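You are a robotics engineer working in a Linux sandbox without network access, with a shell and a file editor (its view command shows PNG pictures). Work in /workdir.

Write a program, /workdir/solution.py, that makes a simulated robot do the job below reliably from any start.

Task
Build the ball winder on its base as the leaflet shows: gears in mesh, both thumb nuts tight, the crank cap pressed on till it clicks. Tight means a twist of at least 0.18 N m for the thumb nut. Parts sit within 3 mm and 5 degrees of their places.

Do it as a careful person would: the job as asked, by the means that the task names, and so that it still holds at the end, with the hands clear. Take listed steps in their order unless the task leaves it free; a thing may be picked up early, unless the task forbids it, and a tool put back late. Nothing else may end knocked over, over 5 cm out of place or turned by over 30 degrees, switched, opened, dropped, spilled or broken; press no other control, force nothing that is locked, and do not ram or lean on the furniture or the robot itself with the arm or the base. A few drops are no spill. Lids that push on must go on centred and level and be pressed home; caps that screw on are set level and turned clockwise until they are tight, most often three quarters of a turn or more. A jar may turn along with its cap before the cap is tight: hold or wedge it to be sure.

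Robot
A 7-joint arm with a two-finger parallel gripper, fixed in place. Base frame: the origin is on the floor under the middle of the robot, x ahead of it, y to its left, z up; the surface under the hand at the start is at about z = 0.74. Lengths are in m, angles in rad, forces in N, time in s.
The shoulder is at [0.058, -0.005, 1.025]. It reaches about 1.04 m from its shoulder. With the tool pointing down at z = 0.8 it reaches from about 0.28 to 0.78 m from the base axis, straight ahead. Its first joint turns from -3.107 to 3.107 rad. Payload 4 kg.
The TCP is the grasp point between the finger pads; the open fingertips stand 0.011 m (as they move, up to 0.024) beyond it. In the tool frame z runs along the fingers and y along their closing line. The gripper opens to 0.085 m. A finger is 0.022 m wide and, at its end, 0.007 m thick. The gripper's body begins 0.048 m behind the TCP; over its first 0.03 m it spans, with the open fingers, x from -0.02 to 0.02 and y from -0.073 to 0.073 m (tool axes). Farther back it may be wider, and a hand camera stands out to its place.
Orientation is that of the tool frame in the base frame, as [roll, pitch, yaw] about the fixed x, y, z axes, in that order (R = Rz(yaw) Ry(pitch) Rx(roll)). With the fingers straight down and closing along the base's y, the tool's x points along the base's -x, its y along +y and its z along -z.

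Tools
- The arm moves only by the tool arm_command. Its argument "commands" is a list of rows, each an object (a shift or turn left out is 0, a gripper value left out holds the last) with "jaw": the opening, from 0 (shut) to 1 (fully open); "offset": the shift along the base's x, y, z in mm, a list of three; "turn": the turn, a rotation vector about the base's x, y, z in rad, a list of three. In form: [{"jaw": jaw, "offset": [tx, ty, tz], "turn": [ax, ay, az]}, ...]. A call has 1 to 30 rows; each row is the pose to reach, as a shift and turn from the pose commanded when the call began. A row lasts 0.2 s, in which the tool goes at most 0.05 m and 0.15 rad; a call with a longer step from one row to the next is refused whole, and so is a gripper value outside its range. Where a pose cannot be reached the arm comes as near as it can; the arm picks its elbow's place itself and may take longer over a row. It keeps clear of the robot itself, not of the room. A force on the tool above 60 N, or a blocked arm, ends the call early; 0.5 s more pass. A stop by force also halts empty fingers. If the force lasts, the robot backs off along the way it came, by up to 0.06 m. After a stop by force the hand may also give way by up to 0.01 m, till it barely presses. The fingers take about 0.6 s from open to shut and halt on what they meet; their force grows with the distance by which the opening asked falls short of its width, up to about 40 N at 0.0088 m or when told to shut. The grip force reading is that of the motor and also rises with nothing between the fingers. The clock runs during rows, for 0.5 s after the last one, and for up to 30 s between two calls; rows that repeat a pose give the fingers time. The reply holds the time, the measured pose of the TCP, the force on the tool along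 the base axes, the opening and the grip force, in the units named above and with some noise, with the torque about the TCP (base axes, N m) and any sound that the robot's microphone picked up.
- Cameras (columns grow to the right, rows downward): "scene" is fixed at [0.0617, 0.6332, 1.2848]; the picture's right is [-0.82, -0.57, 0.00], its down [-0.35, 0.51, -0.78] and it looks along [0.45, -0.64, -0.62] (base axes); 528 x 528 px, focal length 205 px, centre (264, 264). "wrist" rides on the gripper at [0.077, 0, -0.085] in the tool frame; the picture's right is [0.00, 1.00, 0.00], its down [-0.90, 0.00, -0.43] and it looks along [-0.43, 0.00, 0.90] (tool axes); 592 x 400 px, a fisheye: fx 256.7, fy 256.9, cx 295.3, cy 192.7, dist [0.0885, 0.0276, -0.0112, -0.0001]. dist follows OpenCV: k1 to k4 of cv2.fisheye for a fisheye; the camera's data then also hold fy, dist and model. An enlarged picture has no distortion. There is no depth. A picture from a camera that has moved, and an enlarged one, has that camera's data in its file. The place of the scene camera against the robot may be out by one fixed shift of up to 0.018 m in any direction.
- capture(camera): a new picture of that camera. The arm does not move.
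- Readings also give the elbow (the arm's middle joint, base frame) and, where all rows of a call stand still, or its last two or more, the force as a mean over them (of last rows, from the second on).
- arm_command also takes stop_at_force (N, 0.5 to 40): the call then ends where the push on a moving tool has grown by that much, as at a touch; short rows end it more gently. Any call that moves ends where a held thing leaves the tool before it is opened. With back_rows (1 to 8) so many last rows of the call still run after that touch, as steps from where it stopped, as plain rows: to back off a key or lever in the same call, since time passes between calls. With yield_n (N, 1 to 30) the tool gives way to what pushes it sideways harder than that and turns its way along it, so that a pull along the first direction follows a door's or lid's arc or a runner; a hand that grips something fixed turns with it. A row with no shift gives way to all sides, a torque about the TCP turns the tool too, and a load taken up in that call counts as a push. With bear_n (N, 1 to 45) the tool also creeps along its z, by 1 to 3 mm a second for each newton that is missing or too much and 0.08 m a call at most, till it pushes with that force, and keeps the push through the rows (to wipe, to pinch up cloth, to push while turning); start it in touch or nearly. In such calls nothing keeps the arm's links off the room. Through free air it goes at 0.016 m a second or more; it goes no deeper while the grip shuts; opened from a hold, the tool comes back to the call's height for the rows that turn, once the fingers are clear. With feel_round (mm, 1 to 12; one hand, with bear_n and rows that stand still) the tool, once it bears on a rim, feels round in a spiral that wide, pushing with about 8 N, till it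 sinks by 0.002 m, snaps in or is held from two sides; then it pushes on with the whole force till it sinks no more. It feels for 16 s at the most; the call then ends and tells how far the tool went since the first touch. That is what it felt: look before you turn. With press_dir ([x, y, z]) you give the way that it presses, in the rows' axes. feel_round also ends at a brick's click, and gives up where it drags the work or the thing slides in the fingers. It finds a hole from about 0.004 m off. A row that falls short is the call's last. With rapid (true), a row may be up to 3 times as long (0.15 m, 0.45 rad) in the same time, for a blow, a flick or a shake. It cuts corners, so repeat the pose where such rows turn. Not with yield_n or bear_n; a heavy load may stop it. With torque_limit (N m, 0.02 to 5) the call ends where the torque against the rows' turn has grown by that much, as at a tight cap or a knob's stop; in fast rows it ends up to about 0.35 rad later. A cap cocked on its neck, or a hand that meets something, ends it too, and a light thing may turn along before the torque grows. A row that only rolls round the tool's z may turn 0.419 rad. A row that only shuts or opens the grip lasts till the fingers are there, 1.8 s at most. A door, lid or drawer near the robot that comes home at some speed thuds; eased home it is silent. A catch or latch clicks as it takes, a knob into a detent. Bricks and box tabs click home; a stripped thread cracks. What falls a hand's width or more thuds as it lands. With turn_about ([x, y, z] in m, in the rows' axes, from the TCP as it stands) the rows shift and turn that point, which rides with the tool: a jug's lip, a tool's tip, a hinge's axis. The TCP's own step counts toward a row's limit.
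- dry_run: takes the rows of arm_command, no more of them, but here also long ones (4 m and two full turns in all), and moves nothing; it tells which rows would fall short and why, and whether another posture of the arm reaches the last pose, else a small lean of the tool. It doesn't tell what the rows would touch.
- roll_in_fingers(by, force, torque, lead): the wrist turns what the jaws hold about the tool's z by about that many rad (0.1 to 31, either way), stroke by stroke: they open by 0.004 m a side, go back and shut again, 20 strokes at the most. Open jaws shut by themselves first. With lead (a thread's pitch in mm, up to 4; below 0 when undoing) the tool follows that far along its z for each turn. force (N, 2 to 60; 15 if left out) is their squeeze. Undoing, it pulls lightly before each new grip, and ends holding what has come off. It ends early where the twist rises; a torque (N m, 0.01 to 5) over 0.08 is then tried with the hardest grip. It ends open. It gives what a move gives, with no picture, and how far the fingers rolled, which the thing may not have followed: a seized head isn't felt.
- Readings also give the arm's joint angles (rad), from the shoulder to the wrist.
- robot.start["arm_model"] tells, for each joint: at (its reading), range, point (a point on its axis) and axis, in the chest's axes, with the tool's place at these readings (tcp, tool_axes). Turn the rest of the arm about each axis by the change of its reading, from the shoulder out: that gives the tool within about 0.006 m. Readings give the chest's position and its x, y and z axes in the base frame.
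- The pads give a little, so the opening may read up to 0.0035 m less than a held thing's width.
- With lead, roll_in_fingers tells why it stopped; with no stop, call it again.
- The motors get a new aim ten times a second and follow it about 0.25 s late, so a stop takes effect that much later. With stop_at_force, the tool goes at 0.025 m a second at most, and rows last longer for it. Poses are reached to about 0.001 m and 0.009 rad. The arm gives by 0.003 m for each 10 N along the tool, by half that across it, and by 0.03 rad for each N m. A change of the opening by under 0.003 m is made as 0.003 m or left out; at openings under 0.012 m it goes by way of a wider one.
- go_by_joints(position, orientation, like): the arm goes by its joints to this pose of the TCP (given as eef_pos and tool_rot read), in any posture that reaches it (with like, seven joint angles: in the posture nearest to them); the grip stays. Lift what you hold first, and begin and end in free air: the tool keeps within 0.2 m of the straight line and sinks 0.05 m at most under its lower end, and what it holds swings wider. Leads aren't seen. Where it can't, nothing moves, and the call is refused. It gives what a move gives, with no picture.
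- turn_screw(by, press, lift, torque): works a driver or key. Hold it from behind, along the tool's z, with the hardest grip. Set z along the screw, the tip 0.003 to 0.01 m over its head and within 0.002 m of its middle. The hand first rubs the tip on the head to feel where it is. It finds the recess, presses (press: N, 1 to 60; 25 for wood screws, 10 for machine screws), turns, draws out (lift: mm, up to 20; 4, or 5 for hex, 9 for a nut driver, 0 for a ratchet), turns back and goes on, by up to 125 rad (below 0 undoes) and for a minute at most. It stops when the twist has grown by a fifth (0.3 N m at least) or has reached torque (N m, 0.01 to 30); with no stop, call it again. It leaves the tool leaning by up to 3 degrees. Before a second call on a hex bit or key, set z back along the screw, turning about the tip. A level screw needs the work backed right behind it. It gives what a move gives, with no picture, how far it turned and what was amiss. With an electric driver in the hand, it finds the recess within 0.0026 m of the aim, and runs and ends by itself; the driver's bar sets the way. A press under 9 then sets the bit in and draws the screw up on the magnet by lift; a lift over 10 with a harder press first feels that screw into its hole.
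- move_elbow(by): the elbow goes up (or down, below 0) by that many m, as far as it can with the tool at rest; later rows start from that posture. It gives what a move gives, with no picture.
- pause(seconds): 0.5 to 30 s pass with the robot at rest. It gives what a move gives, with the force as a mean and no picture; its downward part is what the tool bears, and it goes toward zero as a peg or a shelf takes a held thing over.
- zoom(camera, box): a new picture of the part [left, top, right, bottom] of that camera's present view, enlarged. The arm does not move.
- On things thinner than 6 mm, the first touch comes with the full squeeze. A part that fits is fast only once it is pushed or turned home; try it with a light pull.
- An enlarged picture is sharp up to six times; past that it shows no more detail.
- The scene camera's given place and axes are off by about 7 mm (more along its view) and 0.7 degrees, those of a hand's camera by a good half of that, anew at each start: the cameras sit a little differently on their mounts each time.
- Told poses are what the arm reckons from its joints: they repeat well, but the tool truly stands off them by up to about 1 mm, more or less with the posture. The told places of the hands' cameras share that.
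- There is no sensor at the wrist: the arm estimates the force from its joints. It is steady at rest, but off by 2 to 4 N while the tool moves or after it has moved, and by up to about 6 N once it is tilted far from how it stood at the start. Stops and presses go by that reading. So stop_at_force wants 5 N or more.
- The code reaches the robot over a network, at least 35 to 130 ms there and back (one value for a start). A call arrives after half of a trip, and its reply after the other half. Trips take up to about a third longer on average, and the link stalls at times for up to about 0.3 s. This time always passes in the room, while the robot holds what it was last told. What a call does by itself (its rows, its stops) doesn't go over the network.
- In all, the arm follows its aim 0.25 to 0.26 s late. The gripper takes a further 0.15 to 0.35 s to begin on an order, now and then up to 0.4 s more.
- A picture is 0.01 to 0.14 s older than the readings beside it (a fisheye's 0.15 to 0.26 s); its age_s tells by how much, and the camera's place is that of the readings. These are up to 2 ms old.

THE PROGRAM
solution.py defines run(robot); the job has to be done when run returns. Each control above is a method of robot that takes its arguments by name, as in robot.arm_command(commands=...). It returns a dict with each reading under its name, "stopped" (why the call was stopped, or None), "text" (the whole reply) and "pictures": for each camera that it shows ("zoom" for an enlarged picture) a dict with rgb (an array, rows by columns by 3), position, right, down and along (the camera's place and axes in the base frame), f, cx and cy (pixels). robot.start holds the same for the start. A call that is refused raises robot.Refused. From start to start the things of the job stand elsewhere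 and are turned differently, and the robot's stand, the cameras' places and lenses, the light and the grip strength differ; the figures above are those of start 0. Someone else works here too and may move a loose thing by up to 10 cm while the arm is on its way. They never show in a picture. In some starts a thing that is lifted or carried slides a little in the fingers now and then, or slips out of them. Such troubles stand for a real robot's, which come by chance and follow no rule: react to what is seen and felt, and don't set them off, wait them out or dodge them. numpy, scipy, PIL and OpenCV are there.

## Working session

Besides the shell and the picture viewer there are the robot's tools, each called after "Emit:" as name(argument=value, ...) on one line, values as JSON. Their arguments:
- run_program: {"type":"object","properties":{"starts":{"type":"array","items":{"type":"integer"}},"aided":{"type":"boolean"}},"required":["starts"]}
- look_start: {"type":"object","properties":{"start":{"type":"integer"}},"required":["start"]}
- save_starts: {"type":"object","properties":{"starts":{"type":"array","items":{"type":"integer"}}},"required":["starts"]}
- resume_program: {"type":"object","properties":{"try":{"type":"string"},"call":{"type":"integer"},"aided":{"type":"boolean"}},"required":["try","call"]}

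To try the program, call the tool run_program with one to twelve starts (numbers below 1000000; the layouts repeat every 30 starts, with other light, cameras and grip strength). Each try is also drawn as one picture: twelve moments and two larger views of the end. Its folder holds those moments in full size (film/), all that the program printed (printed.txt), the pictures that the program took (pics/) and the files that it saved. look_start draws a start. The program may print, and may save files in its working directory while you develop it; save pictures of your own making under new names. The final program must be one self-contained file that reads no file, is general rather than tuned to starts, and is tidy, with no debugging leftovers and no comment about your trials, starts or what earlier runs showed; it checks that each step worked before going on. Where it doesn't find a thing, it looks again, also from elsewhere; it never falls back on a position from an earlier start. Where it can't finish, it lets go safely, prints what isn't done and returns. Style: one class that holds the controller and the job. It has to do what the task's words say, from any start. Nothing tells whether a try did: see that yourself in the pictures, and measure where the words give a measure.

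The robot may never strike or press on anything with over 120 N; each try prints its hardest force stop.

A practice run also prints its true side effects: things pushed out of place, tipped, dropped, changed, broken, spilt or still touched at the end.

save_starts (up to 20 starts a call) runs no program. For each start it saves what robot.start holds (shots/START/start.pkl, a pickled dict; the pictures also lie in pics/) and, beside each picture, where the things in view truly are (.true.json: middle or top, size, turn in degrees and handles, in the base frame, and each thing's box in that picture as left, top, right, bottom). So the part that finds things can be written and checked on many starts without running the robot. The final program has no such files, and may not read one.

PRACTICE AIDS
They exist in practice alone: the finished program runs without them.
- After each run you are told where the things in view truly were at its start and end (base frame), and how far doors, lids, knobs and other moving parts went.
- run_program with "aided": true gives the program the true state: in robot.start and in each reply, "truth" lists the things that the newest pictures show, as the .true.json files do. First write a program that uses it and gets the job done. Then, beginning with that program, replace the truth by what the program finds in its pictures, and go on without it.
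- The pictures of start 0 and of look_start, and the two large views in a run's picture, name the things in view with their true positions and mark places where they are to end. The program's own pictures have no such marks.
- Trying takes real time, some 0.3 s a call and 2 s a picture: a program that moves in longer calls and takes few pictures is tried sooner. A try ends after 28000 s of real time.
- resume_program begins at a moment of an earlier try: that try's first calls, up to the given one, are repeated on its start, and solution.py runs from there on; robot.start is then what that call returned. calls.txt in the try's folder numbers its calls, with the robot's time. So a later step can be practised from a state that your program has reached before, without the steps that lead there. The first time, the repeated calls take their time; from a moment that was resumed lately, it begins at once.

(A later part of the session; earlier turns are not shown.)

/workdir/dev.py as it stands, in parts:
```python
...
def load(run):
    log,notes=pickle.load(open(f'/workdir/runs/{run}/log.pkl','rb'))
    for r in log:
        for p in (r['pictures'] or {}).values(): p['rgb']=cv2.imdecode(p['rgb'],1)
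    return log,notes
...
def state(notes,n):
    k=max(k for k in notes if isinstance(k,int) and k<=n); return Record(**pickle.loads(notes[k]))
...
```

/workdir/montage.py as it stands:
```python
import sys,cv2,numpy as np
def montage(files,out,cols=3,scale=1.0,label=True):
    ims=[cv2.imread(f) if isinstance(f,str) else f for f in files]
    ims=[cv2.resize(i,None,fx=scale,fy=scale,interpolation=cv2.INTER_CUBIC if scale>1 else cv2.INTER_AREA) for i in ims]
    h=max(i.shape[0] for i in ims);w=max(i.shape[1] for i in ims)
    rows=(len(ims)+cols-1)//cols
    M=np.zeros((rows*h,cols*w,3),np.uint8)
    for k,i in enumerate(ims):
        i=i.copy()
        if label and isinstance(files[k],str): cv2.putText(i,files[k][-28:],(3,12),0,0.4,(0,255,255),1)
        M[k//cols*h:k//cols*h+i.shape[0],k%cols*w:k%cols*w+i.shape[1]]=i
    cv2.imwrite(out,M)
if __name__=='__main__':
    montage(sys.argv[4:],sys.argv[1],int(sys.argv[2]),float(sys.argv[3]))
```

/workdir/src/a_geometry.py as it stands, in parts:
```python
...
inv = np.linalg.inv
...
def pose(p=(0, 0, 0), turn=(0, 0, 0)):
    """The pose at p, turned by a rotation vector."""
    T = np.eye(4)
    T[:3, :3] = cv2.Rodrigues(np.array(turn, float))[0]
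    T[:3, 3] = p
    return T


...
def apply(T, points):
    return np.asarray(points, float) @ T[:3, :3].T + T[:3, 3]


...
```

```bash
cd /workdir; sed -n 361,700p src/c_job.py; cat src/z_dev.py src/y_drop.py src/y_drill.py
```

```text
    def approach(self, kind, goals):
        """Brings the hand over a loose part of this kind, and measures the part."""
        surveys = 0
        for _ in range(9):
            options = [t for t in self.loose if t.kind == kind or t.kind in alike(kind) and not t.sure]
            if not options:
                if surveys == 3:
                    break
                self.survey(surveys)
                surveys += 1
                continue
            self.untangle()
            thing = min(options, key=lambda t: (t.kind != kind, stands(t.pose), to_polar(t.pose)[0]))
            plan = self.plan_grip(thing, goals) if stands(thing.pose) else None
            if plan:
                self.travel(thing.pose @ plan.grip, FULL_OPENING)
            else:
                self.hover(apply(thing.pose, SHAPES[thing.kind].middle))
            self.note(self.capture())
            for seen in [t for t in self.loose if t.kind in alike(kind) and norm((t.pose - thing.pose)[:2, 3]) < 25][:1]:
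                plain = stands(seen.pose) and not any(overlap(seen, t) for t in self.fixed if SHAPES[t.kind].solids)
                if (plain and kind not in self.fumbled and self.examine(seen) or self.measure(seen)) and seen.kind == kind:
                    return seen
        raise RuntimeError(f"no {kind} was found")

    def take(self, thing, plan):
        kind, form, target = thing.kind, SHAPES[thing.kind], thing.pose @ plan.grip
        say('take', kind, to_polar(target) / [1, DEG, 1, DEG, DEG, DEG], plan.opening, plan.direct, round(plan.cost))
        ready = backed(target, np.clip(apply(thing.pose, form.skin)[:, 2].max() + 40 - target[2, 3], 30, 80))
        self.travel(ready, plan.opening)
        self.glide(ready, settle=0)
        if not self.follow([target], stop_at_force=8):
            raise RuntimeError(f"the fingers met something at the {kind}")
        self.set_jaws(0)
        say('width', self.opening(), self.reading['grip_force'])
        widths = [plan.width] + [hold.width for hold in HOLDS[kind] if not plan.direct]
        if not any(-5 < self.opening() - width < 3 for width in widths) or self.opening() < 1:
            raise RuntimeError(f"the fingers did not close on the {kind}")
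        load = Record(kind=kind, hold=inv(plan.grip), share=1.0, width=self.opening(), direct=plan.direct,
                      turns=bool(form.period) and plan.width > 6)
        if stands(thing.pose):
            view = self.zoom_under(kind, thing.pose)
            prior = upright(thing.pose[:3, 3], yaw_of(view.tool @ load.hold))
            load.share, T = locate(view, form, turned(prior, np.arange(-6, 6.1) * DEG if load.turns else [0]),
                                   grid(0.2, (2.5, 0, 0), (0, 2.5, 0)), [1, 1, 0.3, 0, 0, 0.05 * load.turns], [])
            load.hold = inv(view.tool) @ T
            say('held', round(load.share, 2), load.hold[:3, 3], 'planned', inv(plan.grip)[:3, 3], 'turn', turn_between(inv(plan.grip), load.hold) / DEG)
            if load.share < 0.35:
                raise RuntimeError(f"the {kind} is not between the fingers")
            self.taken_from.append(thing.pose[:2, 3])
        self.forget(thing)
        self.load = load
        if kind == "plate" and stands(thing.pose) and thing.pose[2, 3] > TABLE + 1:
            self.fixed.append(Record(kind="rest", pose=thing.pose @ pose((0, 0, -REST_HEIGHT))))

    def check_load(self):
        """Looks at the part in the hand and corrects how it is held. One that has slid far has to be gripped anew."""
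        load, form = self.load, SHAPES[self.load.kind]
        view = self.zoom_under(load.kind, self.aim @ load.hold)
        prior, axes, spin = view.tool @ load.hold, view.tool[:3, :3], 0.02 * load.turns
        poses = [prior @ upright((0, 0, 0), a * DEG) for a in (np.arange(-4.5, 5, 1.5) if load.turns else [0])]
        share, T = locate(view, form, poses, grid(0.2, 0.4 * axes[:, 0]), [0.5, 0.5, 0, 0, 0, spin], [])
        say('load', round(load.share, 2), round(share, 2), axes.T @ (T - prior)[:3, 3], round(turn_between(prior, T)[2] / DEG, 1))
        if share < load.share - 0.08:
            pads = apply(view.tool, (0, 0, fingertip(load.width) - 8))
            drops = np.arange(0, max(fingertip(load.width) - apply(load.hold, form.skin)[:, 2].min(), 1), 12)
            poses = [pose(pads, axes[:, 1] * a) @ pose(axes[:, 2] * drop - pads) @ T for a in np.arange(-16, 17, 2) * DEG for drop in drops]
            _, slid = search_edges(view, form, poses, grid(0.4, 6 * axes[:, 0], 7 * axes[:, 2]), [])
            slid_share, slid = fit_edges([view], form, slid, np.array([2, 0.5, 3, 0.01, 0.05, spin]), [], axes)
            say('  slid?', round(slid_share, 2), axes.T @ (slid - prior)[:3, 3], axes.T @ turn_between(prior, slid) / DEG)
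            if slid_share > share + 0.1:
                T, load.share = slid, slid_share
        load.hold = inv(view.tool) @ T
        if norm((T - prior)[:3, 3]) > 12 and load.kind != "plate" and load.direct:
            load.direct = False
            raise RuntimeError(f"the {load.kind} has slid in the fingers")
        return view

    def sight_winder(self, view, kind, T):
        """How far the winder seems shifted in a view past a part at T: the arm's reckoning errs with its posture."""
        marks = joined([t for t in self.fixed if t.kind in ("base", "plate")])
        blockers = blockers_near(T, self.fixed + self.loose) + [(SHAPES[kind].solids, T, 1)]
        share, seen = locate(view, marks, [pose()], grid(0.2, (2.5, 0, 0), (0, 2.5, 0)), [1, 1, 0, 0, 0, 0], blockers)
        say('sight', round(share, 2), seen[:3, 3])
        return seen[:3, 3] * (share > 0.45)

    def foot_height(self):
        return (self.measured() @ self.load.hold)[2, 3]

    def bring_over(self, goal, clearance):
        """Holds the load square over a goal, clearance above it."""
        load, above = self.load, nudged(goal, clearance * UP)
        if norm((self.aim @ load.hold - above)[:2, 3]) > 8 or norm(turn_between(self.aim @ load.hold, above)) > 0.3:
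            self.travel(nudged(above, 12 * UP) @ inv(load.hold))
        if (above - self.aim @ load.hold)[2, 3] > 3:
            self.rise((above - self.aim @ load.hold)[2, 3])
        for _ in range(4):
            view = self.check_load()
            wanted = nudged(above, self.sight_winder(view, load.kind, view.tool @ load.hold)) @ inv(load.hold)
            shift, turn = (wanted - view.tool)[:3, 3], turn_between(view.tool, wanted)
            say('align', shift, turn * 1000)
            if norm(shift[:2]) < 0.3 and abs(shift[2]) < 2 and norm(turn) < 0.006:
                break
            self.go([nudged(self.aim, shift, turn)], step=20)
            if norm(shift[:2]) < 1 and abs(shift[2]) < 5 and norm(turn) < 0.012:
                break

    def lower(self, level, force=8):
        """Lowers the load until its foot is at level or it meets something. Tells how much is left."""
        start = self.aim
        self.shift((level - 1.2 - self.foot_height()) * UP, stop_at_force=force, step=1.6, settle=0)
        self.aim = nudged(start, (self.aim - start)[2, 3] * UP)
        left = self.foot_height() - level
        say('lower', round(left, 1), self.reading['wrist_force'], (self.reading['stopped'] or '')[:30])
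        return left

    def let_go(self, rise):
        self.load = None
        self.set_jaws(self.opening() + 11)
        self.rise(rise)

    def free_spot(self, rest):
        """The rest pose of the load, moved to bare table between the places where things stood."""
        things, spots, grip = self.fixed + self.loose, [], inv(self.load.hold)
        points = np.vstack([apply(t.pose, SHAPES[t.kind].skin[::4])[:, :2] for t in things])
        sides = ConvexHull(np.vstack([points, *self.taken_from])).equations
        lying = lean_of(rest) > 1
        for radius, bearing in product(range(400, 691, 20), to_polar(self.base)[1] + np.arange(-50, 51, 2) * DEG):
            p = from_polar(radius, bearing, 0, 0)[:3, 3]
            room = min(norm(points - p[:2], axis=1).min(), -(sides @ (*p[:2], 1)).max() + 45, 85)
            if room > 50:
                spots.append((room - 0.06 * norm((p - self.aim[:3, 3])[:2]) - 0.3 * lying * abs(radius - 520), p))
        for _, p in sorted(spots, key=lambda s: -s[0]):
            options = turned(nudged(rest, p), np.arange(24) * PI / 12)
            if lying:
                options = [T for T in options if abs(T[:2, 2] @ (p - SHOULDER)[:2]) < 0.3 * norm((p - SHOULDER)[:2])]
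            elif self.load.kind == "crank":
                options = [T for T in options if abs(to_polar(T @ grip_pose(HOLDS["crank"][0], PI))[3]) < 2]
            cost, spot = self.best_goal(grip, self.load.width, options, things)
            if cost < np.inf:
                return spot
        raise RuntimeError(f"there is no room to put the {self.load.kind} down")

    def put_down(self):
        """Sets the load on the table, on its foot if the grip allows that."""
        kind = self.load.kind
        lean, rest = rest_for(kind, inv(self.load.hold)) or (0, pose((0, 0, TABLE)))
        spot = self.free_spot(rest)
        say('put down', kind, round(lean / DEG), to_polar(spot @ inv(self.load.hold)) / [1, DEG, 1, DEG, DEG, DEG])
        above = nudged(spot, 15 * UP) @ inv(self.load.hold)
        self.travel(above)
        self.glide(above)
        self.lower(spot[2, 3], 6)
        self.let_go(SHAPES[kind].height + 10)
        self.loose.append(loose_part(kind, spot if lean > 1 else upright((*spot[:2, 3], TABLE), yaw_of(spot)), 1.0, True))
        if abs(to_polar(self.aim)[4]) > 20 * DEG:
            self.hover(spot[:3, 3])

    def feel_round(self, radius, swing=0.0):
        """Presses the load lightly on what stopped it, circling and turning to and fro, so that it can drop over an edge."""
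        part, grip = self.aim @ self.load.hold, inv(self.load.hold)
        spiral = [nudged(part, (radius * t * np.cos(5 * PI * t), radius * t * np.sin(5 * PI * t), -1.5), (0, 0, swing * np.sin(4 * PI * t)))
                  for t in np.linspace(0, 1, 27) ** 0.7]
        self.follow([T @ grip for T in spiral + [nudged(part, -1.5 * UP)]], settle=0)

    def twist(self, angle):
        """Lifts the load a little and turns it about its own axis."""
        part = self.aim @ self.load.hold
        self.go([nudged(self.aim, 2.5 * UP), nudged(part, 2.5 * UP, (0, 0, angle)) @ inv(self.load.hold)], settle=1)

    def seat(self, goal, entry):
        """Lowers the load onto its pin; entry is how far above the goal it meets the pin."""
        kind = self.load.kind
        self.bring_over(goal, entry + 4)
        for attempt in range(20 if kind == "cone" else 12):
            left = self.lower(goal[2, 3], 6 if attempt < 2 else 10)
            if left < 1.5:
                return
            if kind == "cone" and left < 16 and attempt % 2:
                self.twist(22 * DEG * (1 if attempt < 10 else -1))
            elif kind == "cone" and left < 16:
                self.feel_round(0.8, 10 * DEG)
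            elif kind == "crank" and left < 16:
                self.twist((-1) ** attempt * (attempt + 1) * 7 * DEG)
            elif kind in AXLES and left < 10:
                self.twist((-1) ** attempt * (attempt + 1) * 0.4 * PI / SHAPES[kind].teeth)
            elif attempt % 2 == 0:
                self.feel_round(1.2 + 0.2 * min(attempt, 10))
            else:
                self.bring_over(goal, left + 4)
        raise RuntimeError(f"the {kind} does not go home")

    def spin(self, angle, step=0.4, **options):
        """Rolls the tool about its own axis, clockwise from above if below zero. Tells whether it got to the end."""
        axis, count = -self.aim[:3, 2], int(abs(angle) / step) + 1
        rows = [{"turn": (axis * angle * min(k / count, 1)).tolist()} for k in range(1, count + 3)]
        self.read(self.robot.arm_command(commands=rows, **options))
        self.aim = self.measured() if self.reading["stopped"] else nudged(self.aim, turn=axis * angle)
        return not self.reading["stopped"]

    def free_arc(self, T, opening):
        """The rolls between which the hand at T can turn without touching anything."""
        figures, things = to_polar(T), self.fixed + self.loose
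        ends = []
        for sense in (-1, 1):
            roll = figures[3]
            while sense * roll < 100 * DEG and self.gaps(from_polar(*figures[:3], roll + sense * 0.1), opening, things).min() > 2:
                roll += sense * 0.1
            ends.append(roll)
        return ends

    def screw_down(self, goal):
        """Turns the nut down its stud, stroke by stroke, till it is tight."""
        opening, (radius, bearing) = self.load.width + 8, to_polar(self.aim)[:2]
        height = goal[2, 3] + 4 + fingertip(self.load.width)
        last, first = self.free_arc(from_polar(radius, bearing, height, self.polar()[3]), opening)
        if first - last < 0.5:
            raise RuntimeError("there is no room to turn the nut")
        firm = float(np.clip(0.0125 * self.reading["grip_force"], 0.26, 0.45))
        wound, self.load = 0.0, None
        self.shift(-0.8 * UP)
        while wound < 1.6 * 2 * PI * THREAD_LENGTH / THREAD_PITCH:
            start = self.polar()[3]
            seated = not self.spin(last - start, torque_limit=min(firm - 0.02, 0.3))
            wound += start - self.polar()[3]
            say('stroke', round(wound, 1), self.reading['wrist_force'], self.reading['moment'], self.reading['stopped'])
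            self.set_jaws(opening)
            self.spin((max(self.polar()[3], min(first, last + 1.4)) if seated else first) - self.polar()[3])
            self.go([from_polar(radius, bearing, height, self.polar()[3])], settle=0)
            self.set_jaws(0)
            if seated and not self.spin(max(last - self.polar()[3], -1.4), step=0.1, torque_limit=firm):
                say('tight', firm, self.reading['moment'], self.reading['stopped'])
                if "torque" in self.reading["stopped"]:
                    return
        raise RuntimeError("the nut does not get tight")

    def press_cap(self):
        """Presses the cap on harder and harder, till it clicks."""
        start = self.aim
        for depth in (6, 9, 12):
            self.follow([nudged(start, -depth * UP)], stop_at_force=35, step=1.6)
            say('press', self.reading['wrist_force'], self.clicked)
            self.follow([nudged(start, -0.5 * UP)])
            if self.clicked:
                return
        raise RuntimeError("the cap does not click")

    def confirm(self, kind, goal):
        """Looks whether a part that was let go sits in its place. Gives its pose."""
        view, form = self.zoom_under(kind, goal), SHAPES[kind]
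        seat = nudged(goal, self.sight_winder(view, kind, goal))
        turns = np.arange(-7, 7.1) * DEG if form.period else [0]
        share, T = locate(view, form, turned(seat, turns), grid(0.4, (0, 0, 10), (0.4, 0, 0), (0, 0.4, 0)),
                          [0.3, 0.3, 1, 0.003, 0.003, 0.05], blockers_near(goal, self.fixed))
        say('confirm', kind, round(share, 2), (T - seat)[:3, 3], round(turn_between(goal, T)[2] / DEG, 1))
        if share < GOOD_SHARE[kind] - 0.1 or abs(T[2, 3] - seat[2, 3]) > 2.5:
            self.loose.append(loose_part(kind, goal, 1.0, True))
            raise RuntimeError(f"the {kind} does not seem to sit in its place")
        return upright(goal[:3, 3] + (T - seat)[:3, 3] * (1, 1, 0), yaw_of(T))

    def fit_part(self, kind, pin, height):
        """One step of the leaflet. Gives the pose in which the part sits."""
        goals = self.goals(kind, pin, height)
        for _ in range(5):
            thing = self.approach(kind, goals)
            started = on_pin(thing, goals[0])
            if started and kind not in ("nut", "cap") and abs(thing.pose[2, 3] - goals[0][2, 3]) < 2.5:
                self.forget(thing)
                return upright(goals[0][:3, 3], yaw_of(thing.pose))
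            if started:
                thing.pose = upright((*goals[0][:2, 3], max(thing.pose[2, 3], goals[0][2, 3] + 1)), yaw_of(thing.pose))
            plan = self.plan_grip(thing, goals)
            if plan is None:
                raise RuntimeError(f"there is no room to grip the {kind}")
            self.take(thing, plan)
            if plan.direct:
                break
            self.put_down()
        else:
            raise RuntimeError(f"the {kind} could not be set up for mounting")
        _, goal = self.best_goal(inv(self.load.hold), self.load.width, goals, self.fixed + self.loose)
        say('goal', to_polar(goal @ inv(self.load.hold)) / [1, DEG, 1, DEG, DEG, DEG])
        entry, hold = PINS[pin or "large"][2] - height, self.load.hold
        loose = {"nut": THREAD_LENGTH, "cap": 1.0}.get(kind, 0)
        if not (started and loose):
            self.clicked = False
            self.seat(nudged(goal, loose * UP), entry - loose)
        if kind == "nut":
            self.screw_down(goal)
        elif kind == "cap":
            self.press_cap()
        goal = upright(goal[:3, 3], yaw_of(self.aim @ hold))
        self.let_go(max(goal[2, 3] + SHAPES[kind].height + 40 - self.aim[2, 3], entry + 15))
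        return self.confirm(kind, goal)

    def recover(self):
        """Gets the hand empty and clear after a step went wrong, and looks at what is under it."""
        if self.load is not None:
            self.put_down()
        self.set_jaws(self.opening() + 8)
        point = self.aim[:3, 3]
        self.rise(max(TABLE + 190 - self.aim[2, 3], 0))
        self.untangle()
        self.hover(point)
        self.raise_elbow()
        self.note(self.capture())
        say('recovered', [(t.kind, t.pose[:2, 3].round().tolist(), round(t.score, 2)) for t in self.loose])

    def build(self):
        if self.base is None:
            self.find_base()
            self.find_leaflet()
            self.survey()
        for kind, pin, height in STEPS[len(self.mounted):]:
            say('==', kind, pin, height)
            for attempt in range(5):
                try:
                    if attempt:
                        self.recover()
                    self.mounted[kind, pin] = Record(kind=kind, pose=self.fit_part(kind, pin, height))
                    self.fixed.append(self.mounted[kind, pin])
                    break
                except (RuntimeError, self.robot.Refused) as trouble:
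                    say('TROUBLE', trouble)
                    self.fumbled.add(kind)
                    if 'was found' in str(trouble):
                        raise
            else:
                raise RuntimeError('gave up')
        self.rise(60)


def run(robot):
    WinderBuilder(robot).build()


import pickle as _pickle, time as _time, traceback as _tb
np.set_printoptions(precision=2, suppress=True, linewidth=200)
_run = run
NOTES = {}


def say(*a):
    print(f'[{TAP.n}]', *[round(x, 3) if isinstance(x, float) else x for x in a], file=_OUT, flush=True)
    import sys
    me = sys._getframe(1).f_locals.get('self') or sys._getframe(1).f_globals.get('self')
    if me is not None:
        NOTES.update(mount=me.mount, base=me.base)
        NOTES[TAP.n] = _pickle.dumps({k: v for k, v in vars(me).items() if k not in ('robot', 'reading')} | {'reading': {k: v for k, v in me.reading.items() if k != 'pictures'}})


_OUT = open('say.txt', 'w')


class _Tap:
    def __init__(s, robot):
        s._r, s.start, s.Refused, s.log, s.n = robot, robot.start, robot.Refused, [], 0
        s.last = robot.start

    def __getattr__(s, name):
        def call(**kw):
            r = getattr(s._r, name)(**kw)
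            s.n += 1
            if 'eef_pos' in r: s.last = r
            rec = {k: v for k, v in r.items() if k != 'pictures'}
            rec.update(name=name, kw=kw, n=s.n, opening=1000 * s.last['gripper_width'], pictures=r.get('pictures'))
            s.log.append(rec)
            return r
        return call


def run(robot):
    tap = _Tap(robot)
    globals()['TAP'] = tap
    t0 = _time.process_time()
    try:
        if 'RESUME' in globals():
            import base64
            w = WinderBuilder.__new__(WinderBuilder)
            vars(w).update(_pickle.loads(base64.b64decode(RESUME)), robot=tap)
            tap.last = w.reading
            exec(RESUME_CODE, globals() | {'self': w})
        else:
            _run(tap)
    except SystemExit:
        pass
    except Exception:
        print(_tb.format_exc(), file=_OUT, flush=True); print(_tb.format_exc().strip().split('\n')[-1][:150])
    print('cpu', round(_time.process_time() - t0), 'calls', tap.n, 'time', tap.last.get('time'))
    for rec in tap.log:
        for p in (rec['pictures'] or {}).values():
            p['rgb'] = cv2.imencode('.png', p['rgb'])[1]
    _pickle.dump((tap.log, globals().get('NOTES')), open('log.pkl', 'wb'))


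_travel = WinderBuilder.travel
_dropped = set()


def _drop_travel(self, target, opening=None):
    load = self.load
    if load is not None and load.direct and len(self.mounted) not in _dropped:
        _dropped.add(len(self.mounted))
        rng = np.random.default_rng([int(abs(self.robot.start['eef_pos'][0]) * 1e4), len(self.mounted), DROP_SEED])
        if rng.random() < DROP_P.get(load.kind, DROP_P['*']):
            a, b = self.polar(), to_polar(target)
            gap = norm((self.aim - target)[:2, 3])
            c = a + (b - a) * max(1 - rng.uniform(*DROP_AT) / gap, 0.1)
            if load.kind != 'plate':
                c[4] += rng.uniform(-.4, .4); c[5] += rng.uniform(-.2, .2)
            _travel(self, from_polar(*c))
            self.rise(rng.uniform(1, 15))
            say('DROP', load.kind, apply(inv(self.base), self.aim[:3, 3]))
            self.load = None
            self.set_jaws(load.width + 20)
            raise RuntimeError('dropped on purpose')
    return _travel(self, target, opening)


WinderBuilder.travel = _drop_travel


def _run(robot):
    self = WinderBuilder(robot)
    self.find_base(); self.find_leaflet(); self.survey()
    seed = int(abs(robot.start['eef_pos'][0]) * 1e4 + abs(robot.start['eef_pos'][1]) * 1e4)
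    rng = np.random.default_rng([seed, DROP_SEED])
    for kind in min(DRILL, key=lambda d: norm(np.subtract(d[0], robot.start["eef_pos"])))[1]:
        step = [s for s in STEPS if s[0] == kind][0]
        STEPS.remove(step); STEPS.insert(0, step)
        seat = self.base @ pose((*(PINS[step[1]][:2] if step[1] else (0, 0)), step[2]))
        goals = [seat] if kind == 'plate' else turned(seat, np.arange(24) * PI / 12)
        drops = troubles = 0
        say('==', kind, 'drill', 0)
        while troubles < 4:
            try:
                for _ in range(5):
                    thing = self.approach(kind, goals)
                    plan = self.plan_grip(thing, goals)
                    if plan is None:
                        raise RuntimeError(f"there is no room to grip the {kind}")
                    self.take(thing, plan)
                    if plan.direct:
                        break
                    self.put_down()
                else:
                    raise RuntimeError('could not be set up')
                say('confirm', 'OK', kind)
                if drops == DRILL_N:
                    if kind != 'plate': self.put_down()
                    else: return
                    break
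                drops += 1; self.fumbled.add(kind)
                if rng.random() < DRILL_BASE:
                    spot = nudged(seat, (*rng.uniform(-45, 45, 2), 0))
                else:
                    spot = self.free_spot(pose((0, 0, TABLE))) if kind != 'plate' else nudged(self.aim @ self.load.hold, (*rng.uniform(-45, 45, 2), 0))
                c = to_polar(spot @ inv(self.load.hold)); c[3] = self.polar()[3] if kind == 'plate' else rng.uniform(-1, 1)
                if kind != 'plate':
                    c[4] = rng.uniform(-.5, .9) if c[0] < 560 else rng.uniform(0.3, 0.9); c[5] = rng.uniform(-.2, .2)
                self.travel(from_polar(*c))
                self.rise(rng.uniform(1, 15))
                say('DROP', kind, apply(inv(self.base), self.aim[:3, 3]))
                load, self.load = self.load, None
                self.set_jaws(load.width + 20)
                self.recover()
            except (RuntimeError, robot.Refused) as trouble:
                say('TROUBLE', trouble); troubles += 1
                if 'was found' in str(trouble): break
                try: self.recover()
                except (RuntimeError, robot.Refused) as trouble: say('TROUBLE', trouble)
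```

```bash
cd /workdir; cat /tmp/c1.py; cat brief.py; cat t_any.py; cat /tmp/f.sh; cat /tmp/v1.py; cat /tmp/g6.py; cat dev.py; ls runs | tail -20
```

```text
from dev import *
import sys
log,n=load(sys.argv[1])
for r in log[int(sys.argv[2])-1:int(sys.argv[3])]:
    if r['name']=='arm_command':
        c=r['kw']['commands']; print(r['n'],len(c),np.round(c[-1].get('offset',0),1),np.round(c[-1]['turn'],2),r['eef_pos'],r['wrist_force'],r['joint angles'],(r['stopped'] or '')[:40],[l[:150] for l in r['text'].split('\n') if not l.startswith(('time','eef','tool_rot','wrist_f','moment','grip','joint ang','elbow','chest','stopped','mean'))])
import sys,re,glob
from dev import *
for d in sorted(glob.glob(f'/workdir/runs/{sys.argv[1]}*')):
    run=d.split('/')[-1]; log,n=load(run); print('#####',run)
    lines=open(d+'/say.txt').read().split('\n'); step=''; hot=False
    for l in lines:
        m=re.match(r'\[(\d+)\] (\S+) (.*)',l)
        if not m:
            if re.match(r'\w*Error',l): print(l[:150])
            continue
        c,w=int(m.group(1)),m.group(2)
        if w=='==': step=m.group(3); hot=False
        if w in('TROUBLE','DROP','measured'): 
            if not hot: print('--',step)
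            hot=True
        if hot and w in ('TROUBLE','DROP','measured','put','take','confirm','map','joints') and 'on purpose' not in l:
            l=re.sub(r'\s+',' ',re.sub(r'(\d)\.\d*(?=[\s\]])',r'\1',l)) if w in('take','put','DROP') else re.sub(r'\s+',' ',l)
            if w=='map': l=f'[{c}] survey'
            if w=='measured':
                k=m.group(3).split()[0]; p=np.array(re.search(r'\[([-\d\. ]+)\]',m.group(3)).group(1).split(),float)
                tr=[t for r in log[max(c-5,0):c] for t in (r.get('truth') or []) if TRUE.get(t['name']) in alike(k)]
                if tr:
                    t=min(tr,key=lambda t:norm(np.array(t['centre'][:2])*1000-p[:2])); l+=f" TRUE {TRUE[t['name']]} {[round(x*1000) for x in t['centre']]} {t['tilt']}"
            print(l[:140])
    print('last step',step)
from dev import *
import re,sys
def cases(run):
    log,n=load(run); txt=open(f'/workdir/runs/{run}/say.txt').read()
    for m in re.finditer(r'\[(\d+)\] measure (\w+) \[(.*?)\]',txt):
        c=int(m.group(1)); kind=m.group(2); point=np.array(m.group(3).split(),float)
        zs=[r for r in log[:c] if r['name']=='zoom'][-3:]
        s=state(n,c-1); s2=state(n,c)
        th=min([t for t in s.loose+s2.loose if t.kind in alike(kind)]+[Record(kind=kind,pose=pose())],key=lambda t:norm(apply(t.pose,SHAPES[t.kind].middle)[:2]-point[:2]))
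        known=s2.fixed+[t for t in s2.loose if not(t.kind in alike(kind) and norm(apply(t.pose,SHAPES[t.kind].middle)[:2]-point[:2])<12)]
        tr=[t for r in zs for t in (r.get('truth') or []) if TRUE.get(t['name']) in alike(kind)]
        tr=min(tr,key=lambda t:norm(np.array(t['centre'][:2])*1000-point[:2])) if tr else None
        yield c,kind,point,[vw(r,n['mount']) for r in zs],known,tr
if __name__=='__main__':
    ims=[]
    for a in sys.argv[1:]:
        run,*cs=a.split(':')
        for c,kind,point,views,known,tr in cases(run):
            if cs and str(c) not in cs: continue
            t0=time.time(); sc,T,k=max(((*fit_anyhow(views,k,point,known),k) for k in alike(kind)),key=lambda f:f[0])
            print(run,c,k,round(sc,2),apply(T,(0,0,SHAPES[k].height/2)),round(lean_of(T)/DEG),'TRUE',tr and (tr['name'],tr['centre'],tr['tilt'],tr['yaw'],tr['foot_top_z']),round(time.time()-t0,1))
            for v in views[:3]:
                im=np.clip(bgr(v)*1.5,0,255).astype(np.uint8)
                w=clues(v,sort_colours(v),k,known)
                cv2.drawContours(im,cv2.findContours((w>0).astype(np.uint8),cv2.RETR_LIST,cv2.CHAIN_APPROX_NONE)[0],-1,(255,0,255),1)
                cv2.drawContours(im,cv2.findContours(stencil(v,SHAPES[k].hulls,T).astype(np.uint8),cv2.RETR_LIST,cv2.CHAIN_APPROX_NONE)[0],-1,(0,255,255),1)
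                cv2.putText(im,f'{run[-7:]} {c}',(4,24),0,0.8,(0,255,255),2)
                ims.append(im)
    montage(ims,'/tmp/m.png',6 if len(ims)>6 else 3,0.42 if len(ims)>6 else 0.7)
cut -c1-170 | awk '/^  fit/{n++; if(n<='$1')print; next}{n=0; print}'
from t_any import *
ims=[]
for c,kind,point,views,known,tr in cases(sys.argv[1]):
    if str(c) not in sys.argv[2].split(','): continue
    for v in views:
        p=project(v,np.array(tr['centre'])*1000); h=int(float(sys.argv[3])*v.lens.focal[0]/norm(np.array(tr['centre'])*1000-v.camera[:3,3]))
        im=(255*(np.clip(bgr(v)/255.,0,1)**0.55)).astype(np.uint8)
        im=cv2.resize(cv2.getRectSubPix(im,(2*h,2*h),tuple(p)),(300,300),interpolation=cv2.INTER_CUBIC); cv2.putText(im,f'{c} {2*h}px',(4,24),0,0.7,(0,255,255),2); ims.append(im)
montage(ims,'/tmp/m.png',6 if len(ims)>9 else 3,0.8 if len(ims)>9 else 1)
from t_any import *
exec(open('/workdir/src/c_job.py').read())
say=lambda *a: None
def W(n,c):
    s=state(n,c); w=WinderBuilder.__new__(WinderBuilder); vars(w).update(vars(s)); return w
for a in sys.argv[1:]:
    run,c,kind=a.split(':'); c=int(c); log,n=load(run)
    w=W(n,c); th=max([t for t in w.loose if t.kind==kind],key=lambda t:t.measured)
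    cs=[x for x in cases(run) if x[0]==c][0]
    th.pose=fit_anyhow(cs[3],kind,cs[2],cs[4])[1]
    step=[s for s in STEPS if s[0]==kind][0]
    seat = w.base @ pose((*(PINS[step[1]][:2] if step[1] else (0, 0)), step[2]))
    t0=time.time(); p=w.plan_grip(th,[seat] if kind=='plate' else turned(seat,np.arange(24)*PI/12)); t1=time.time()
    r=rest_for(kind,p.grip) if p else None
    print(a,'lean',round(lean_of(th.pose)/DEG),'t',round(t1-t0,1),p and (round(p.cost),p.direct,p.width,p.opening,(to_polar(th.pose@p.grip)/[1,DEG,1,DEG,DEG,DEG]).round().tolist(),r and round(r[0]/DEG),r and (to_polar(r[1]@p.grip)/[1,DEG,1,DEG,DEG,DEG]).round().tolist()))
import pickle,json,glob,os,time
exec(open('/workdir/src/a_geometry.py').read()+open('/workdir/src/b_vision.py').read())
from montage import montage
say=lambda *a: print(*a)
np.set_printoptions(precision=2,suppress=True,linewidth=200)
TRUE={'large gear':'large','middle gear':'middle','small gear':'small','bridge plate':'plate','spacer':'spacer','crank':'crank','winding cone':'cone','yarn guide':'guide','thumb nut':'nut','crank cap':'cap','leaflet':'leaflet'}
def bgr(v): return cv2.cvtColor(v.rgb.astype(np.uint8),cv2.COLOR_RGB2BGR)
def truth(s):
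    T={}
    for c in('scene','wrist'):
        for x in json.load(open(f'/workdir/shots/{s}/pics/000_{c}.true.json'))['things']:
            if x['name'] in TRUE: T[(TRUE[x['name']],tuple(x['centre']))]=x
    return [(k[0],np.array(k[1])*1000,x['yaw']) for k,x in T.items()]
def load(run):
    log,notes=pickle.load(open(f'/workdir/runs/{run}/log.pkl','rb'))
    for r in log:
        for p in (r['pictures'] or {}).values(): p['rgb']=cv2.imdecode(p['rgb'],1)
    return log,notes
def vw(r,mount): return make_view(list(r['pictures'].values())[0],mount,r['opening'])
def truths(log):
    T={}
    for r in log:
        t=r.get('truth') or []
        if isinstance(t,dict): t=[x for v in t.values() if isinstance(v,list) for x in v]
        for x in t:
            if x['name'] in TRUE: T[(TRUE[x['name']],tuple(x['centre']))]=x
    return [(k[0],np.array(k[1])*1000,x['yaw']) for k,x in T.items()]
def draw(im,v,kind,T,col=(0,255,255),blockers=[]):
    e=visible_edges(v,SHAPES[kind] if isinstance(kind,str) else kind,T,blockers)
    for p in project(v,apply(T,e[:,:3])): cv2.circle(im,(int(p[0]*8+0.5),int(p[1]*8+0.5)),4,col,-1,shift=3)
    return im
def state(notes,n):
    k=max(k for k in notes if isinstance(k,int) and k<=n); return Record(**pickle.loads(notes[k]))
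def blockers_of(v,T,things):
    near=[t for t in things if SHAPES[t.kind].solids and norm(t.pose[:2,3]-T[:2,3])<160]
    return [(finger_solids(v.opening)+PALM,v.tool,0.8)]+[(SHAPES[t.kind].solids,t.pose,-0.3) for t in near]
def show(run,calls,cols=4,scale=0.6,gain=1.0):
    log,n=load(run); ims=[]
    for c in calls:
        v=vw(log[c-1],n['mount']); im=np.clip(bgr(v)*gain,0,255).astype(np.uint8); s=state(n,c)
        if s.load is not None: draw(im,v,s.load.kind,v.tool@s.load.hold,blockers=blockers_of(v,v.tool,[]))
        cv2.putText(im,str(c),(4,24),0,0.8,(0,255,255),2); ims.append(im)
    montage(ims,'/tmp/m.png',cols,scale)
PAL={'table':(60,110,60),'white':(255,255,255),'grey':(200,140,120),'black':(0,0,0),'red':(0,0,255),'yellow':(0,230,255),'blue':(255,0,0),'green':(0,255,0)}
def classes(v):
    c=sort_colours(v); im=np.full(v.rgb.shape,(160,60,160),np.uint8)
    for k,col in PAL.items(): im[c[k]]=col
    return im
023_start6
023_start7
023_start8
024_start2
024_start3
024_start5
024_start7
025_start2
025_start3
025_start4
025_start7
026_start0
027_start10
027_start11
027_start14
027_start15
028_start16
028_start17
028_start18
028_start20
```

```bash
cd /workdir; python /tmp/c1.py 028_start17 140 166 | cut -c1-220
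```

```text
140 8 [-64.5 123.5  -0.2] [ 0.   -0.    0.37] [0.4388, 0.2769, 0.8885] [-0.1, -1.1, 0.5] [0.562, 0.546, -0.098, 1.665, 0.063, 0.934, -0.054]  ["joints allow a turn about the tool's z of: [4.014, -4.014]"]
142 13 [  89.7 -260.9   -0.2] [ 0.  -0.  -0.6] [0.5288, 0.0152, 0.8877] [0.5, -0.2, -0.1] [0.08, 0.539, 0.075, 1.674, -0.049, 0.929, 0.049]  ["joints allow a turn about the tool's z of: [4.014, -4.014]"]
144 8 [-25.4 137.4   0.2] [-0.   0.   0.3] [0.5031, 0.1532, 0.8879] [1.4, 2.3, -0.4] [0.316, 0.541, -0.019, 1.672, 0.01, 0.929, -0.007]  ["joints allow a turn about the tool's z of: [4.014, -4.014]"]
146 14 [22.1 -1.2 -0. ] [ 0.79 -0.66  0.23] [0.5251, 0.1523, 0.8879] [1.3, 2.0, 0.8] [-0.963, 1.138, -1.199, 2.227, -0.23, -0.12, 1.159]  ["joints allow a turn about the tool's z of: [5.585, -3.491]"]
147 2 [  0.   -0.  -32.7] [0. 0. 0.] [0.5257, 0.1525, 0.8547] [1.8, 2.8, 3.0] [-0.946, 1.232, -1.15, 2.229, -0.173, -0.175, 1.192]  ["joints allow a turn about the tool's z of: [5.585, -3.491]"]
148 4 [-17.8  18.1 -68.8] [ 0. -0. -0.] [0.5072, 0.1701, 0.7862] [2.3, 4.3, 0.7] [-0.902, 1.454, -1.072, 2.267, -0.113, -0.356, 1.321]  ["joints allow a turn about the tool's z of: [5.585, -3.316]"]
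149 3 [0. 0. 0.] [0. 0. 0.] [0.5079, 0.1706, 0.7864] [2.9, 3.2, 0.1] [-0.899, 1.454, -1.073, 2.267, -0.113, -0.358, 1.319]  ["joints allow a turn about the tool's z of: [5.585, -3.316]"]
150 25 [  71.8 -216.4   34.9] [-0.87  1.44 -0.29] [0.5811, -0.047, 0.8231] [1.8, 1.3, 0.1] [-0.037, 1.33, 0.178, 0.436, -0.101, 2.058, 0.122]  ["joints allow a turn about the tool's z of: [0.0, 0.0]"]
151 3 [  0.   0. -15.] [0. 0. 0.] [0.5792, -0.0465, 0.8066] [1.3, 0.7, 0.6] [-0.058, 1.361, 0.056, 0.426, -0.002, 2.047, 0.087]  ["joints allow a turn about the tool's z of: [3.142, -2.967]"]
152 11 [  0.    0.  -16.4] [0. 0. 0.] [0.5798, -0.0465, 0.7919] [0.3, -0.6, 5.6] [-0.058, 1.388, 0.056, 0.415, -0.003, 2.035, 0.086]  ["joints allow a turn about the tool's z of: [3.316, -3.142]"]
153 3 [0. 0. 0.] [0. 0. 0.] [0.5797, -0.0466, 0.7921] [0.4, -0.7, 1.9] [-0.058, 1.382, 0.056, 0.422, -0.003, 2.03, 0.086]  ["joints allow a turn about the tool's z of: [3.316, -3.142]"]
154 6 [-0.  0. 98.] [0. 0. 0.] [0.5782, -0.0461, 0.8187] [0.1, 1.4, -0.8] [-0.058, 1.34, 0.056, 0.435, 0.0, 2.059, 0.087]  ['out of reach, approached as far as the arm can: row 2 (row 2: joint 6 at its end (1 is at the s
155 3 [0. 0. 0.] [0. 0. 0.] [0.5782, -0.0461, 0.8186] [0.1, 1.4, -0.7] [-0.058, 1.34, 0.056, 0.433, -0.002, 2.059, 0.087]  ["joints allow a turn about the tool's z of: [3.142, -2.967]"]
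156 7 [ -4.7   0.3 111.3] [0. 0. 0.] [0.5779, -0.0465, 0.8316] [-1.9, 1.6, -0.5] [-0.04, 1.307, 0.138, 0.464, -0.065, 2.054, 0.11]  ['out of reach, approached as far as the arm can: row 1 (row 1: joint 6 at its end (1 is
157 7 [ -4.5   0.3 108.4] [0. 0. 0.] [0.5784, -0.0466, 0.8433] [-0.7, 1.0, -0.7] [-0.038, 1.285, 0.14, 0.473, -0.061, 2.058, 0.11]  ['out of reach, approached as far as the arm can: row 1 (row 1: joint 6 at its end (1 is
158 3 [0. 0. 0.] [0. 0. 0.] [0.578, -0.0467, 0.8431] [-0.8, 2.1, -0.2] [-0.042, 1.279, 0.136, 0.483, -0.065, 2.051, 0.113]  ["joints allow a turn about the tool's z of: [3.142, -2.967]"]
159 6 [-1.   0.1 86.7] [0. 0. 0.] [0.5792, -0.0469, 0.8552] [0.1, 0.0, 0.4] [-0.038, 1.251, 0.138, 0.497, -0.059, 2.047, 0.112]  ['out of reach, approached as far as the arm can: row 1 (row 1: joint 6 at its end (1 is at
160 6 [-0.2  0.  84.8] [0. 0. 0.] [0.5803, -0.0476, 0.8672] [1.3, 0.8, 1.3] [-0.04, 1.23, 0.138, 0.499, -0.059, 2.053, 0.113]  ['out of reach, approached as far as the arm can: row 1 (row 1: joint 6 at its end (1 is at t
161 3 [0. 0. 0.] [0. 0. 0.] [0.5804, -0.0477, 0.8674] [1.3, 0.6, 0.8] [-0.04, 1.23, 0.138, 0.499, -0.058, 2.054, 0.113]  ["joints allow a turn about the tool's z of: [3.142, -2.967]"]
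162 5 [ 0.   0.  62.8] [0. 0. 0.] [0.5798, -0.0472, 0.8751] [0.7, 0.5, -0.9] [-0.04, 1.206, 0.134, 0.522, -0.059, 2.046, 0.117]  ['out of reach, approached as far as the arm can: row 1 (row 1: joint 6 at its end (1 is at
163 5 [ 0.   0.  64.9] [0. 0. 0.] [0.5794, -0.0473, 0.882] [0.9, 0.1, -0.5] [-0.04, 1.201, 0.134, 0.515, -0.059, 2.059, 0.117]  ['out of reach, approached as far as the arm can: row 1 (row 1: joint 6 at its end (1 is at 
164 3 [0. 0. 0.] [0. 0. 0.] [0.5794, -0.0473, 0.882] [0.9, 0.2, -0.5] [-0.04, 1.201, 0.134, 0.513, -0.059, 2.059, 0.117]  ["joints allow a turn about the tool's z of: [3.142, -2.967]"]
165 4 [ 0.  0. 48.] [0. 0. 0.] [0.5799, -0.0477, 0.8895] [1.3, 0.4, -0.6] [-0.038, 1.176, 0.136, 0.534, -0.054, 2.047, 0.117]  ['out of reach, approached as far as the arm can: row 1 (row 1: joint 6 at its end (1 is at t
166 14 [-144.6  239.1   -1.5] [ 0.17 -0.6   0.51] [0.4347, 0.1914, 0.8892] [0.1, 0.1, 1.3] [0.447, 0.45, -0.028, 1.833, 0.01, 0.859, 0.047]  ["joints allow a turn about the tool's z of: [4.189, -4.014]"]
```

```bash
cd /workdir; python /tmp/c1.py 028_start20 110 126 | cut -c1-200; grep -n -E '^\[(10[0-9]|11[0-9]|12[0-9])\]' runs/028_start20/say.txt | grep -v ' fit' | cut -c1-150; python t_any.py 028_start20:115:114:116:113:112 | sh /tmp/f.sh 3
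```

```text
111 8 [-65.1 123.    0.2] [-0.   -0.    0.33] [0.5544, 0.33, 0.8878] [1.5, -0.2, 0.6] [0.51, 0.813, -0.159, 1.15, 0.124, 1.185, -0.075]  ["joints allow a turn about the tool's z of: [3.491, -3.491]"]
113 13 [  96.  -260.2   -0. ] [ 0.   -0.   -0.47] [0.6502, 0.0695, 0.8881] [0.6, 1.2, 0.9] [0.089, 0.806, -0.049, 1.154, 0.037, 1.182, -0.019]  ["joints allow a turn about the tool's z of: [3.491, -3.
115 8 [-32.5 135.9  -0.1] [-0.   -0.    0.24] [0.6181, 0.2056, 0.888] [2.1, 0.5, -0.2] [0.3, 0.812, -0.101, 1.148, 0.075, 1.187, -0.049]  ["joints allow a turn about the tool's z of: [3.491, -3.491]"]
117 14 [ 2.7  9.3 -0.1] [-0.08  0.03 -1.36] [0.6208, 0.215, 0.8882] [-1.0, 0.3, 1.7] [0.469, 0.883, 0.232, 1.005, -0.164, 1.346, -1.283]  ["joints allow a turn about the tool's z of: [2.094, -4.887]"]
118 3 [  0.   -0.  -58.8] [0. 0. 0.] [0.6212, 0.2146, 0.8286] [0.9, 1.1, 0.2] [0.471, 0.946, 0.225, 1.077, -0.175, 1.213, -1.274]  ["joints allow a turn about the tool's z of: [2.094, -4.887]"]
119 4 [ -2.8  -1.7 -40.1] [ 0.  0. -0.] [0.6181, 0.213, 0.7892] [1.5, 0.4, -0.2] [0.471, 0.986, 0.218, 1.127, -0.183, 1.122, -1.265]  ["joints allow a turn about the tool's z of: [2.094, -4.887]"]
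120 3 [0. 0. 0.] [0. 0. 0.] [0.6198, 0.214, 0.7892] [3.7, 1.2, -1.1] [0.468, 0.991, 0.218, 1.114, -0.185, 1.133, -1.267]  ["joints allow a turn about the tool's z of: [2.094, -4.887]"]
121 14 [-122.6   76.    13.5] [ 0.02 -0.09  0.23] [0.6133, 0.2211, 0.8085] [3.3, -1.1, 1.2] [0.531, 0.887, 0.234, 1.283, -0.143, 0.96, -1.26] stopped in row 8: the force on the tool  ["joints allow a 
122 13 [-118.5   67.6   -6. ] [0.02 0.03 0.17] [0.4944, 0.2889, 0.8042] [0.2, -0.3, -1.4] [0.717, 0.763, 0.183, 1.574, -0.124, 0.806, -1.288]  ["joints allow a turn about the tool's z of: [2.443, -5.2
123 3 [  0.  -0. -15.] [ 0. -0. -0.] [0.4944, 0.2892, 0.7887] [1.4, 0.8, -1.2] [0.717, 0.789, 0.18, 1.581, -0.129, 0.773, -1.286]  ["joints allow a turn about the tool's z of: [2.443, -5.236]", 'stops
124 11 [  0.    0.  -17.3] [0. 0. 0.] [0.4945, 0.2897, 0.7751] [0.4, 0.5, -0.4] [0.714, 0.812, 0.176, 1.587, -0.134, 0.744, -1.283] stopped in row 11: the force on the tool ["joints allow a turn about
125 3 [0. 0. 0.] [0. 0. 0.] [0.4945, 0.2897, 0.7751] [0.5, 0.4, -1.1] [0.714, 0.812, 0.176, 1.587, -0.134, 0.744, -1.283]  ["joints allow a turn about the tool's z of: [2.443, -5.236]", 'stops so far:
126 5 [ 0.  0. 51.] [0. 0. 0.] [0.4946, 0.2896, 0.8261] [1.1, 0.8, 1.9] [0.724, 0.73, 0.192, 1.555, -0.119, 0.859, -1.292]  ["joints allow a turn about the tool's z of: [2.443, -5.236]", 'stops so far
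79:[100] width 23.0 43.6
80:[101] held 0.89 [ 0.65  0.48 34.58] planned [ 0.   -0.   34.65] turn [0.05 0.05 0.21]
81:[101] confirm OK small
82:[103] DROP small [-86.2  -20.83  90.  ]
83:[108] recovered [('nut', [664.0, 62.0], 0.95), ('middle', [568.0, 361.0], 0.94), ('large', [432.0, 133.0], 0.92), ('cone', [519.0, -98.0], 0.92), (
84:[116] measure small [617.28 205.29 762.52]
101:[116] measured small 0.8 [610.64 221.4  774.78] 105 26
102:[116] take small [596.62  20.89 789.14 -78.97  -0.18  -4.63] 45.0 False 493
103:[120] width 35.6 44.0
104:[120] put down small 103 [521.95  33.58 772.54 -78.58   2.     0.  ]
105:[121] TROUBLE the arm stopped on its way: stopped in row 8: the force on the tool passed its limit at 60 N (the readings are from after the stop);
106:[121] put down small 103 [521.95  33.58 772.54 -78.58   2.     0.  ]
107:[124] lower 2.5 [0.4, 0.5, -0.4] stopped in row 11: the force o
  fit 0.85 0.75 [620.74 204.38 769.44] 105 -59
  fit 0.85 0.75 [620.73 204.38 769.43] 105 -59
  fit 0.85 0.75 [620.74 204.38 769.44] 105 -59
028_start20 116 small 0.8 [620.74 204.39 769.44] 105 TRUE ('small gear', [0.621, 0.206, 0.769], 105, -38.0, [0.746, 0.793]) 7.2
```

View /tmp/m.png

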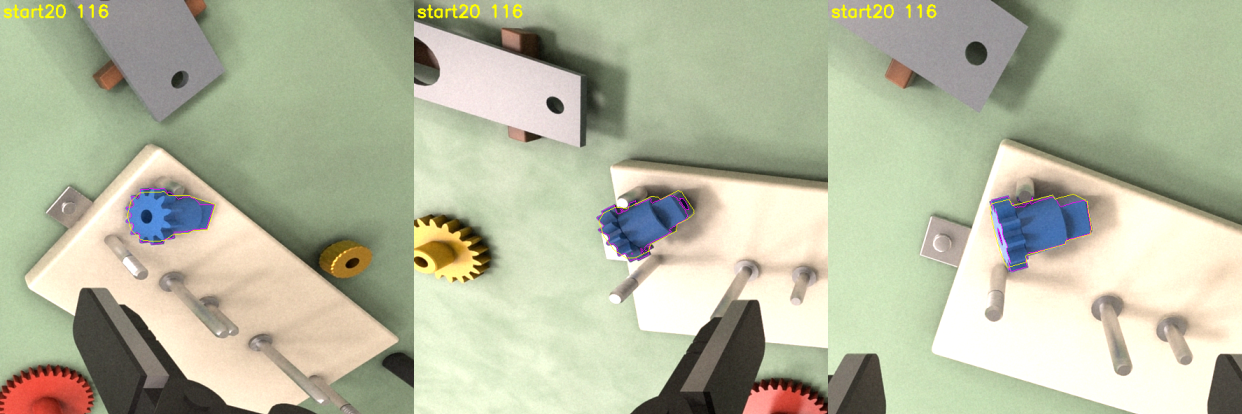

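```bash
cd /workdir; cat > /tmp/g7.py <<'E'
from dev import *
log,n=load('028_start20'); s=state(n,120)
for t in s.fixed+s.loose:
    print(t.kind, t.pose[:3,3].round(1), apply(inv(s.base),t.pose[:3,3]).round(1))
print(s.aim, s.load.hold)
for r in log[119:122]: print(r['text'][:900]); 
rows=log[120]['kw']['commands']
for r in rows: print(np.round(r['offset'],1),np.round(r['turn'],2))
E
python /tmp/g7.py 2>&1 | cut -c1-250
```

```text
base [584.5  99.1 756. ] [0. 0. 0.]
leaflet [779.5 136.7 740. ] [-37.5 195.  -16. ]
nut [664.2  62.  740. ] [ 37.2  79.7 -16. ]
large [428.2 132.8 740. ] [ -33.8 -156.3  -16. ]
middle [568.  361.4 740. ] [-262.3  -16.3  -16. ]
cone [519.3 -98.3 740. ] [197.4 -65.3 -16. ]
nut [ 495.4 -354.1  740. ] [453.2 -89.3 -16. ]
plate [701.4 368.2 752. ] [-269.   117.1   -4. ]
spacer [507.3  77.9 740. ] [ 21.2 -77.2 -16. ]
guide [ 656.6 -301.4  740. ] [400.5  71.9 -16. ]
spacer [635.5 -83.6 740. ] [182.8  50.9 -16. ]
cap [ 552.7 -245.   740. ] [344.1 -32.  -16. ]
crank [ 347.7 -181.4  740. ] [ 280.4 -237.   -16. ]
[[  0.53  -0.85  -0.07 617.4 ]
 [ -0.85  -0.53  -0.04 212.76]
 [ -0.     0.08  -1.   789.14]
 [  0.     0.     0.     1.  ]] [[  0.     0.26   0.97 -10.86]
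 [ -1.     0.    -0.     0.  ]
 [ -0.    -0.97   0.26  14.44]
 [  0.     0.     0.     1.  ]]
time: 288.1
eef_pos: [0.6198, 0.214, 0.7892]
tool_rot: [3.063, 0.002, -1.013]
wrist_force: [3.7, 1.2, -1.1]
mean force: [3.39, 0.98, -0.79]
moment: [-0.09, 0.0, -0.05]
gripper_width: 0.0356
grip_force: 44.0
joint angles: [0.468, 0.991, 0.218, 1.114, -0.185, 1.133, -1.267]
elbow: [0.3768, 0.1542, 1.254]
joints allow a turn about the tool's z of: [2.094, -4.887]
chest position: [0.0001, -0.0002, 1.0246]
chest axes: [[1.0, 0.0, -0.0001], [0.0, 1.0, 0.0], [0.0001, 0.0, 1.0]]
time: 290.4
eef_pos: [0.6133, 0.2211, 0.8085]
tool_rot: [-3.126, -0.068, -0.956]
wrist_force: [3.3, -1.1, 1.2]
moment: [0.1, 0.13, -0.09]
gripper_width: 0.0353
grip_force: 43.6
joint angles: [0.531, 0.887, 0.234, 1.283, -0.143, 0.96, -1.26]
elbow: [0.345, 0.161, 1.2889]
joints allow a turn about the tool's z of: [2.269, -5.061]
chest position: [0.0001, -0.0002, 1.0246]
chest axes: [[1.0, 0.0001, -0.0002], [-0.0001, 1.0, 0.0001], [0.0002, -0.0001, 1.0]]
stops so far: 1, the hardest at 60 N
stopped in row 8: the force on the tool passed its limit at 60 N (the readings are from after the stop); the commanded pose is now the measured one
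time: 293.7
eef_pos: [0.4944, 0.2889, 0.8042]
tool_rot: [-3.138, -0.038, -0.787]
wrist_force: [0.2, -0.3, -1.4]
mean force: [0.13, -0.34, -1.14]
moment: [0.01, 0.09, -0.08]
gripper_width: 0.0353
grip_force: 43.3
joint angles: [0.717, 0.763, 0.183, 1.574, -0.124, 0.806, -1.288]
elbow: [0.283, 0.188, 1.3282]
joints allow a turn about the tool's z of: [2.443, -5.236]
chest position: [0.0, -0.0002, 1.0246]
chest axes: [[1.0, 0.0, 0.0], [0.0, 1.0, 0.0], [0.0, 0.0, 1.0]]
stops so far: 1, the hardest at 60 N
[ 0.  -0.  17.2] [0. 0. 0.]
[ 0.  -0.  34.4] [-0. -0.  0.]
[ 0.  -0.  51.5] [-0. -0.  0.]
[ 0.  -0.  51.5] [-0. -0.  0.]
[-14.7  11.8  52.8] [ 0.   -0.01  0.03]
[-29.7  22.9  52.8] [ 0.   -0.02  0.06]
[-44.8  33.4  52.8] [ 0.01 -0.03  0.09]
[-60.1  43.2  52.7] [ 0.01 -0.04  0.11]
[-75.6  52.4  51.7] [ 0.01 -0.05  0.14]
[-91.2  60.9  31.7] [ 0.01 -0.07  0.17]
[-106.8   68.8   13.6] [ 0.02 -0.08  0.2 ]
[-122.6   76.    13.5] [ 0.02 -0.09  0.23]
[-122.6   76.    13.5] [ 0.02 -0.09  0.23]
[-122.6   76.    13.5] [ 0.02 -0.09  0.23]
```

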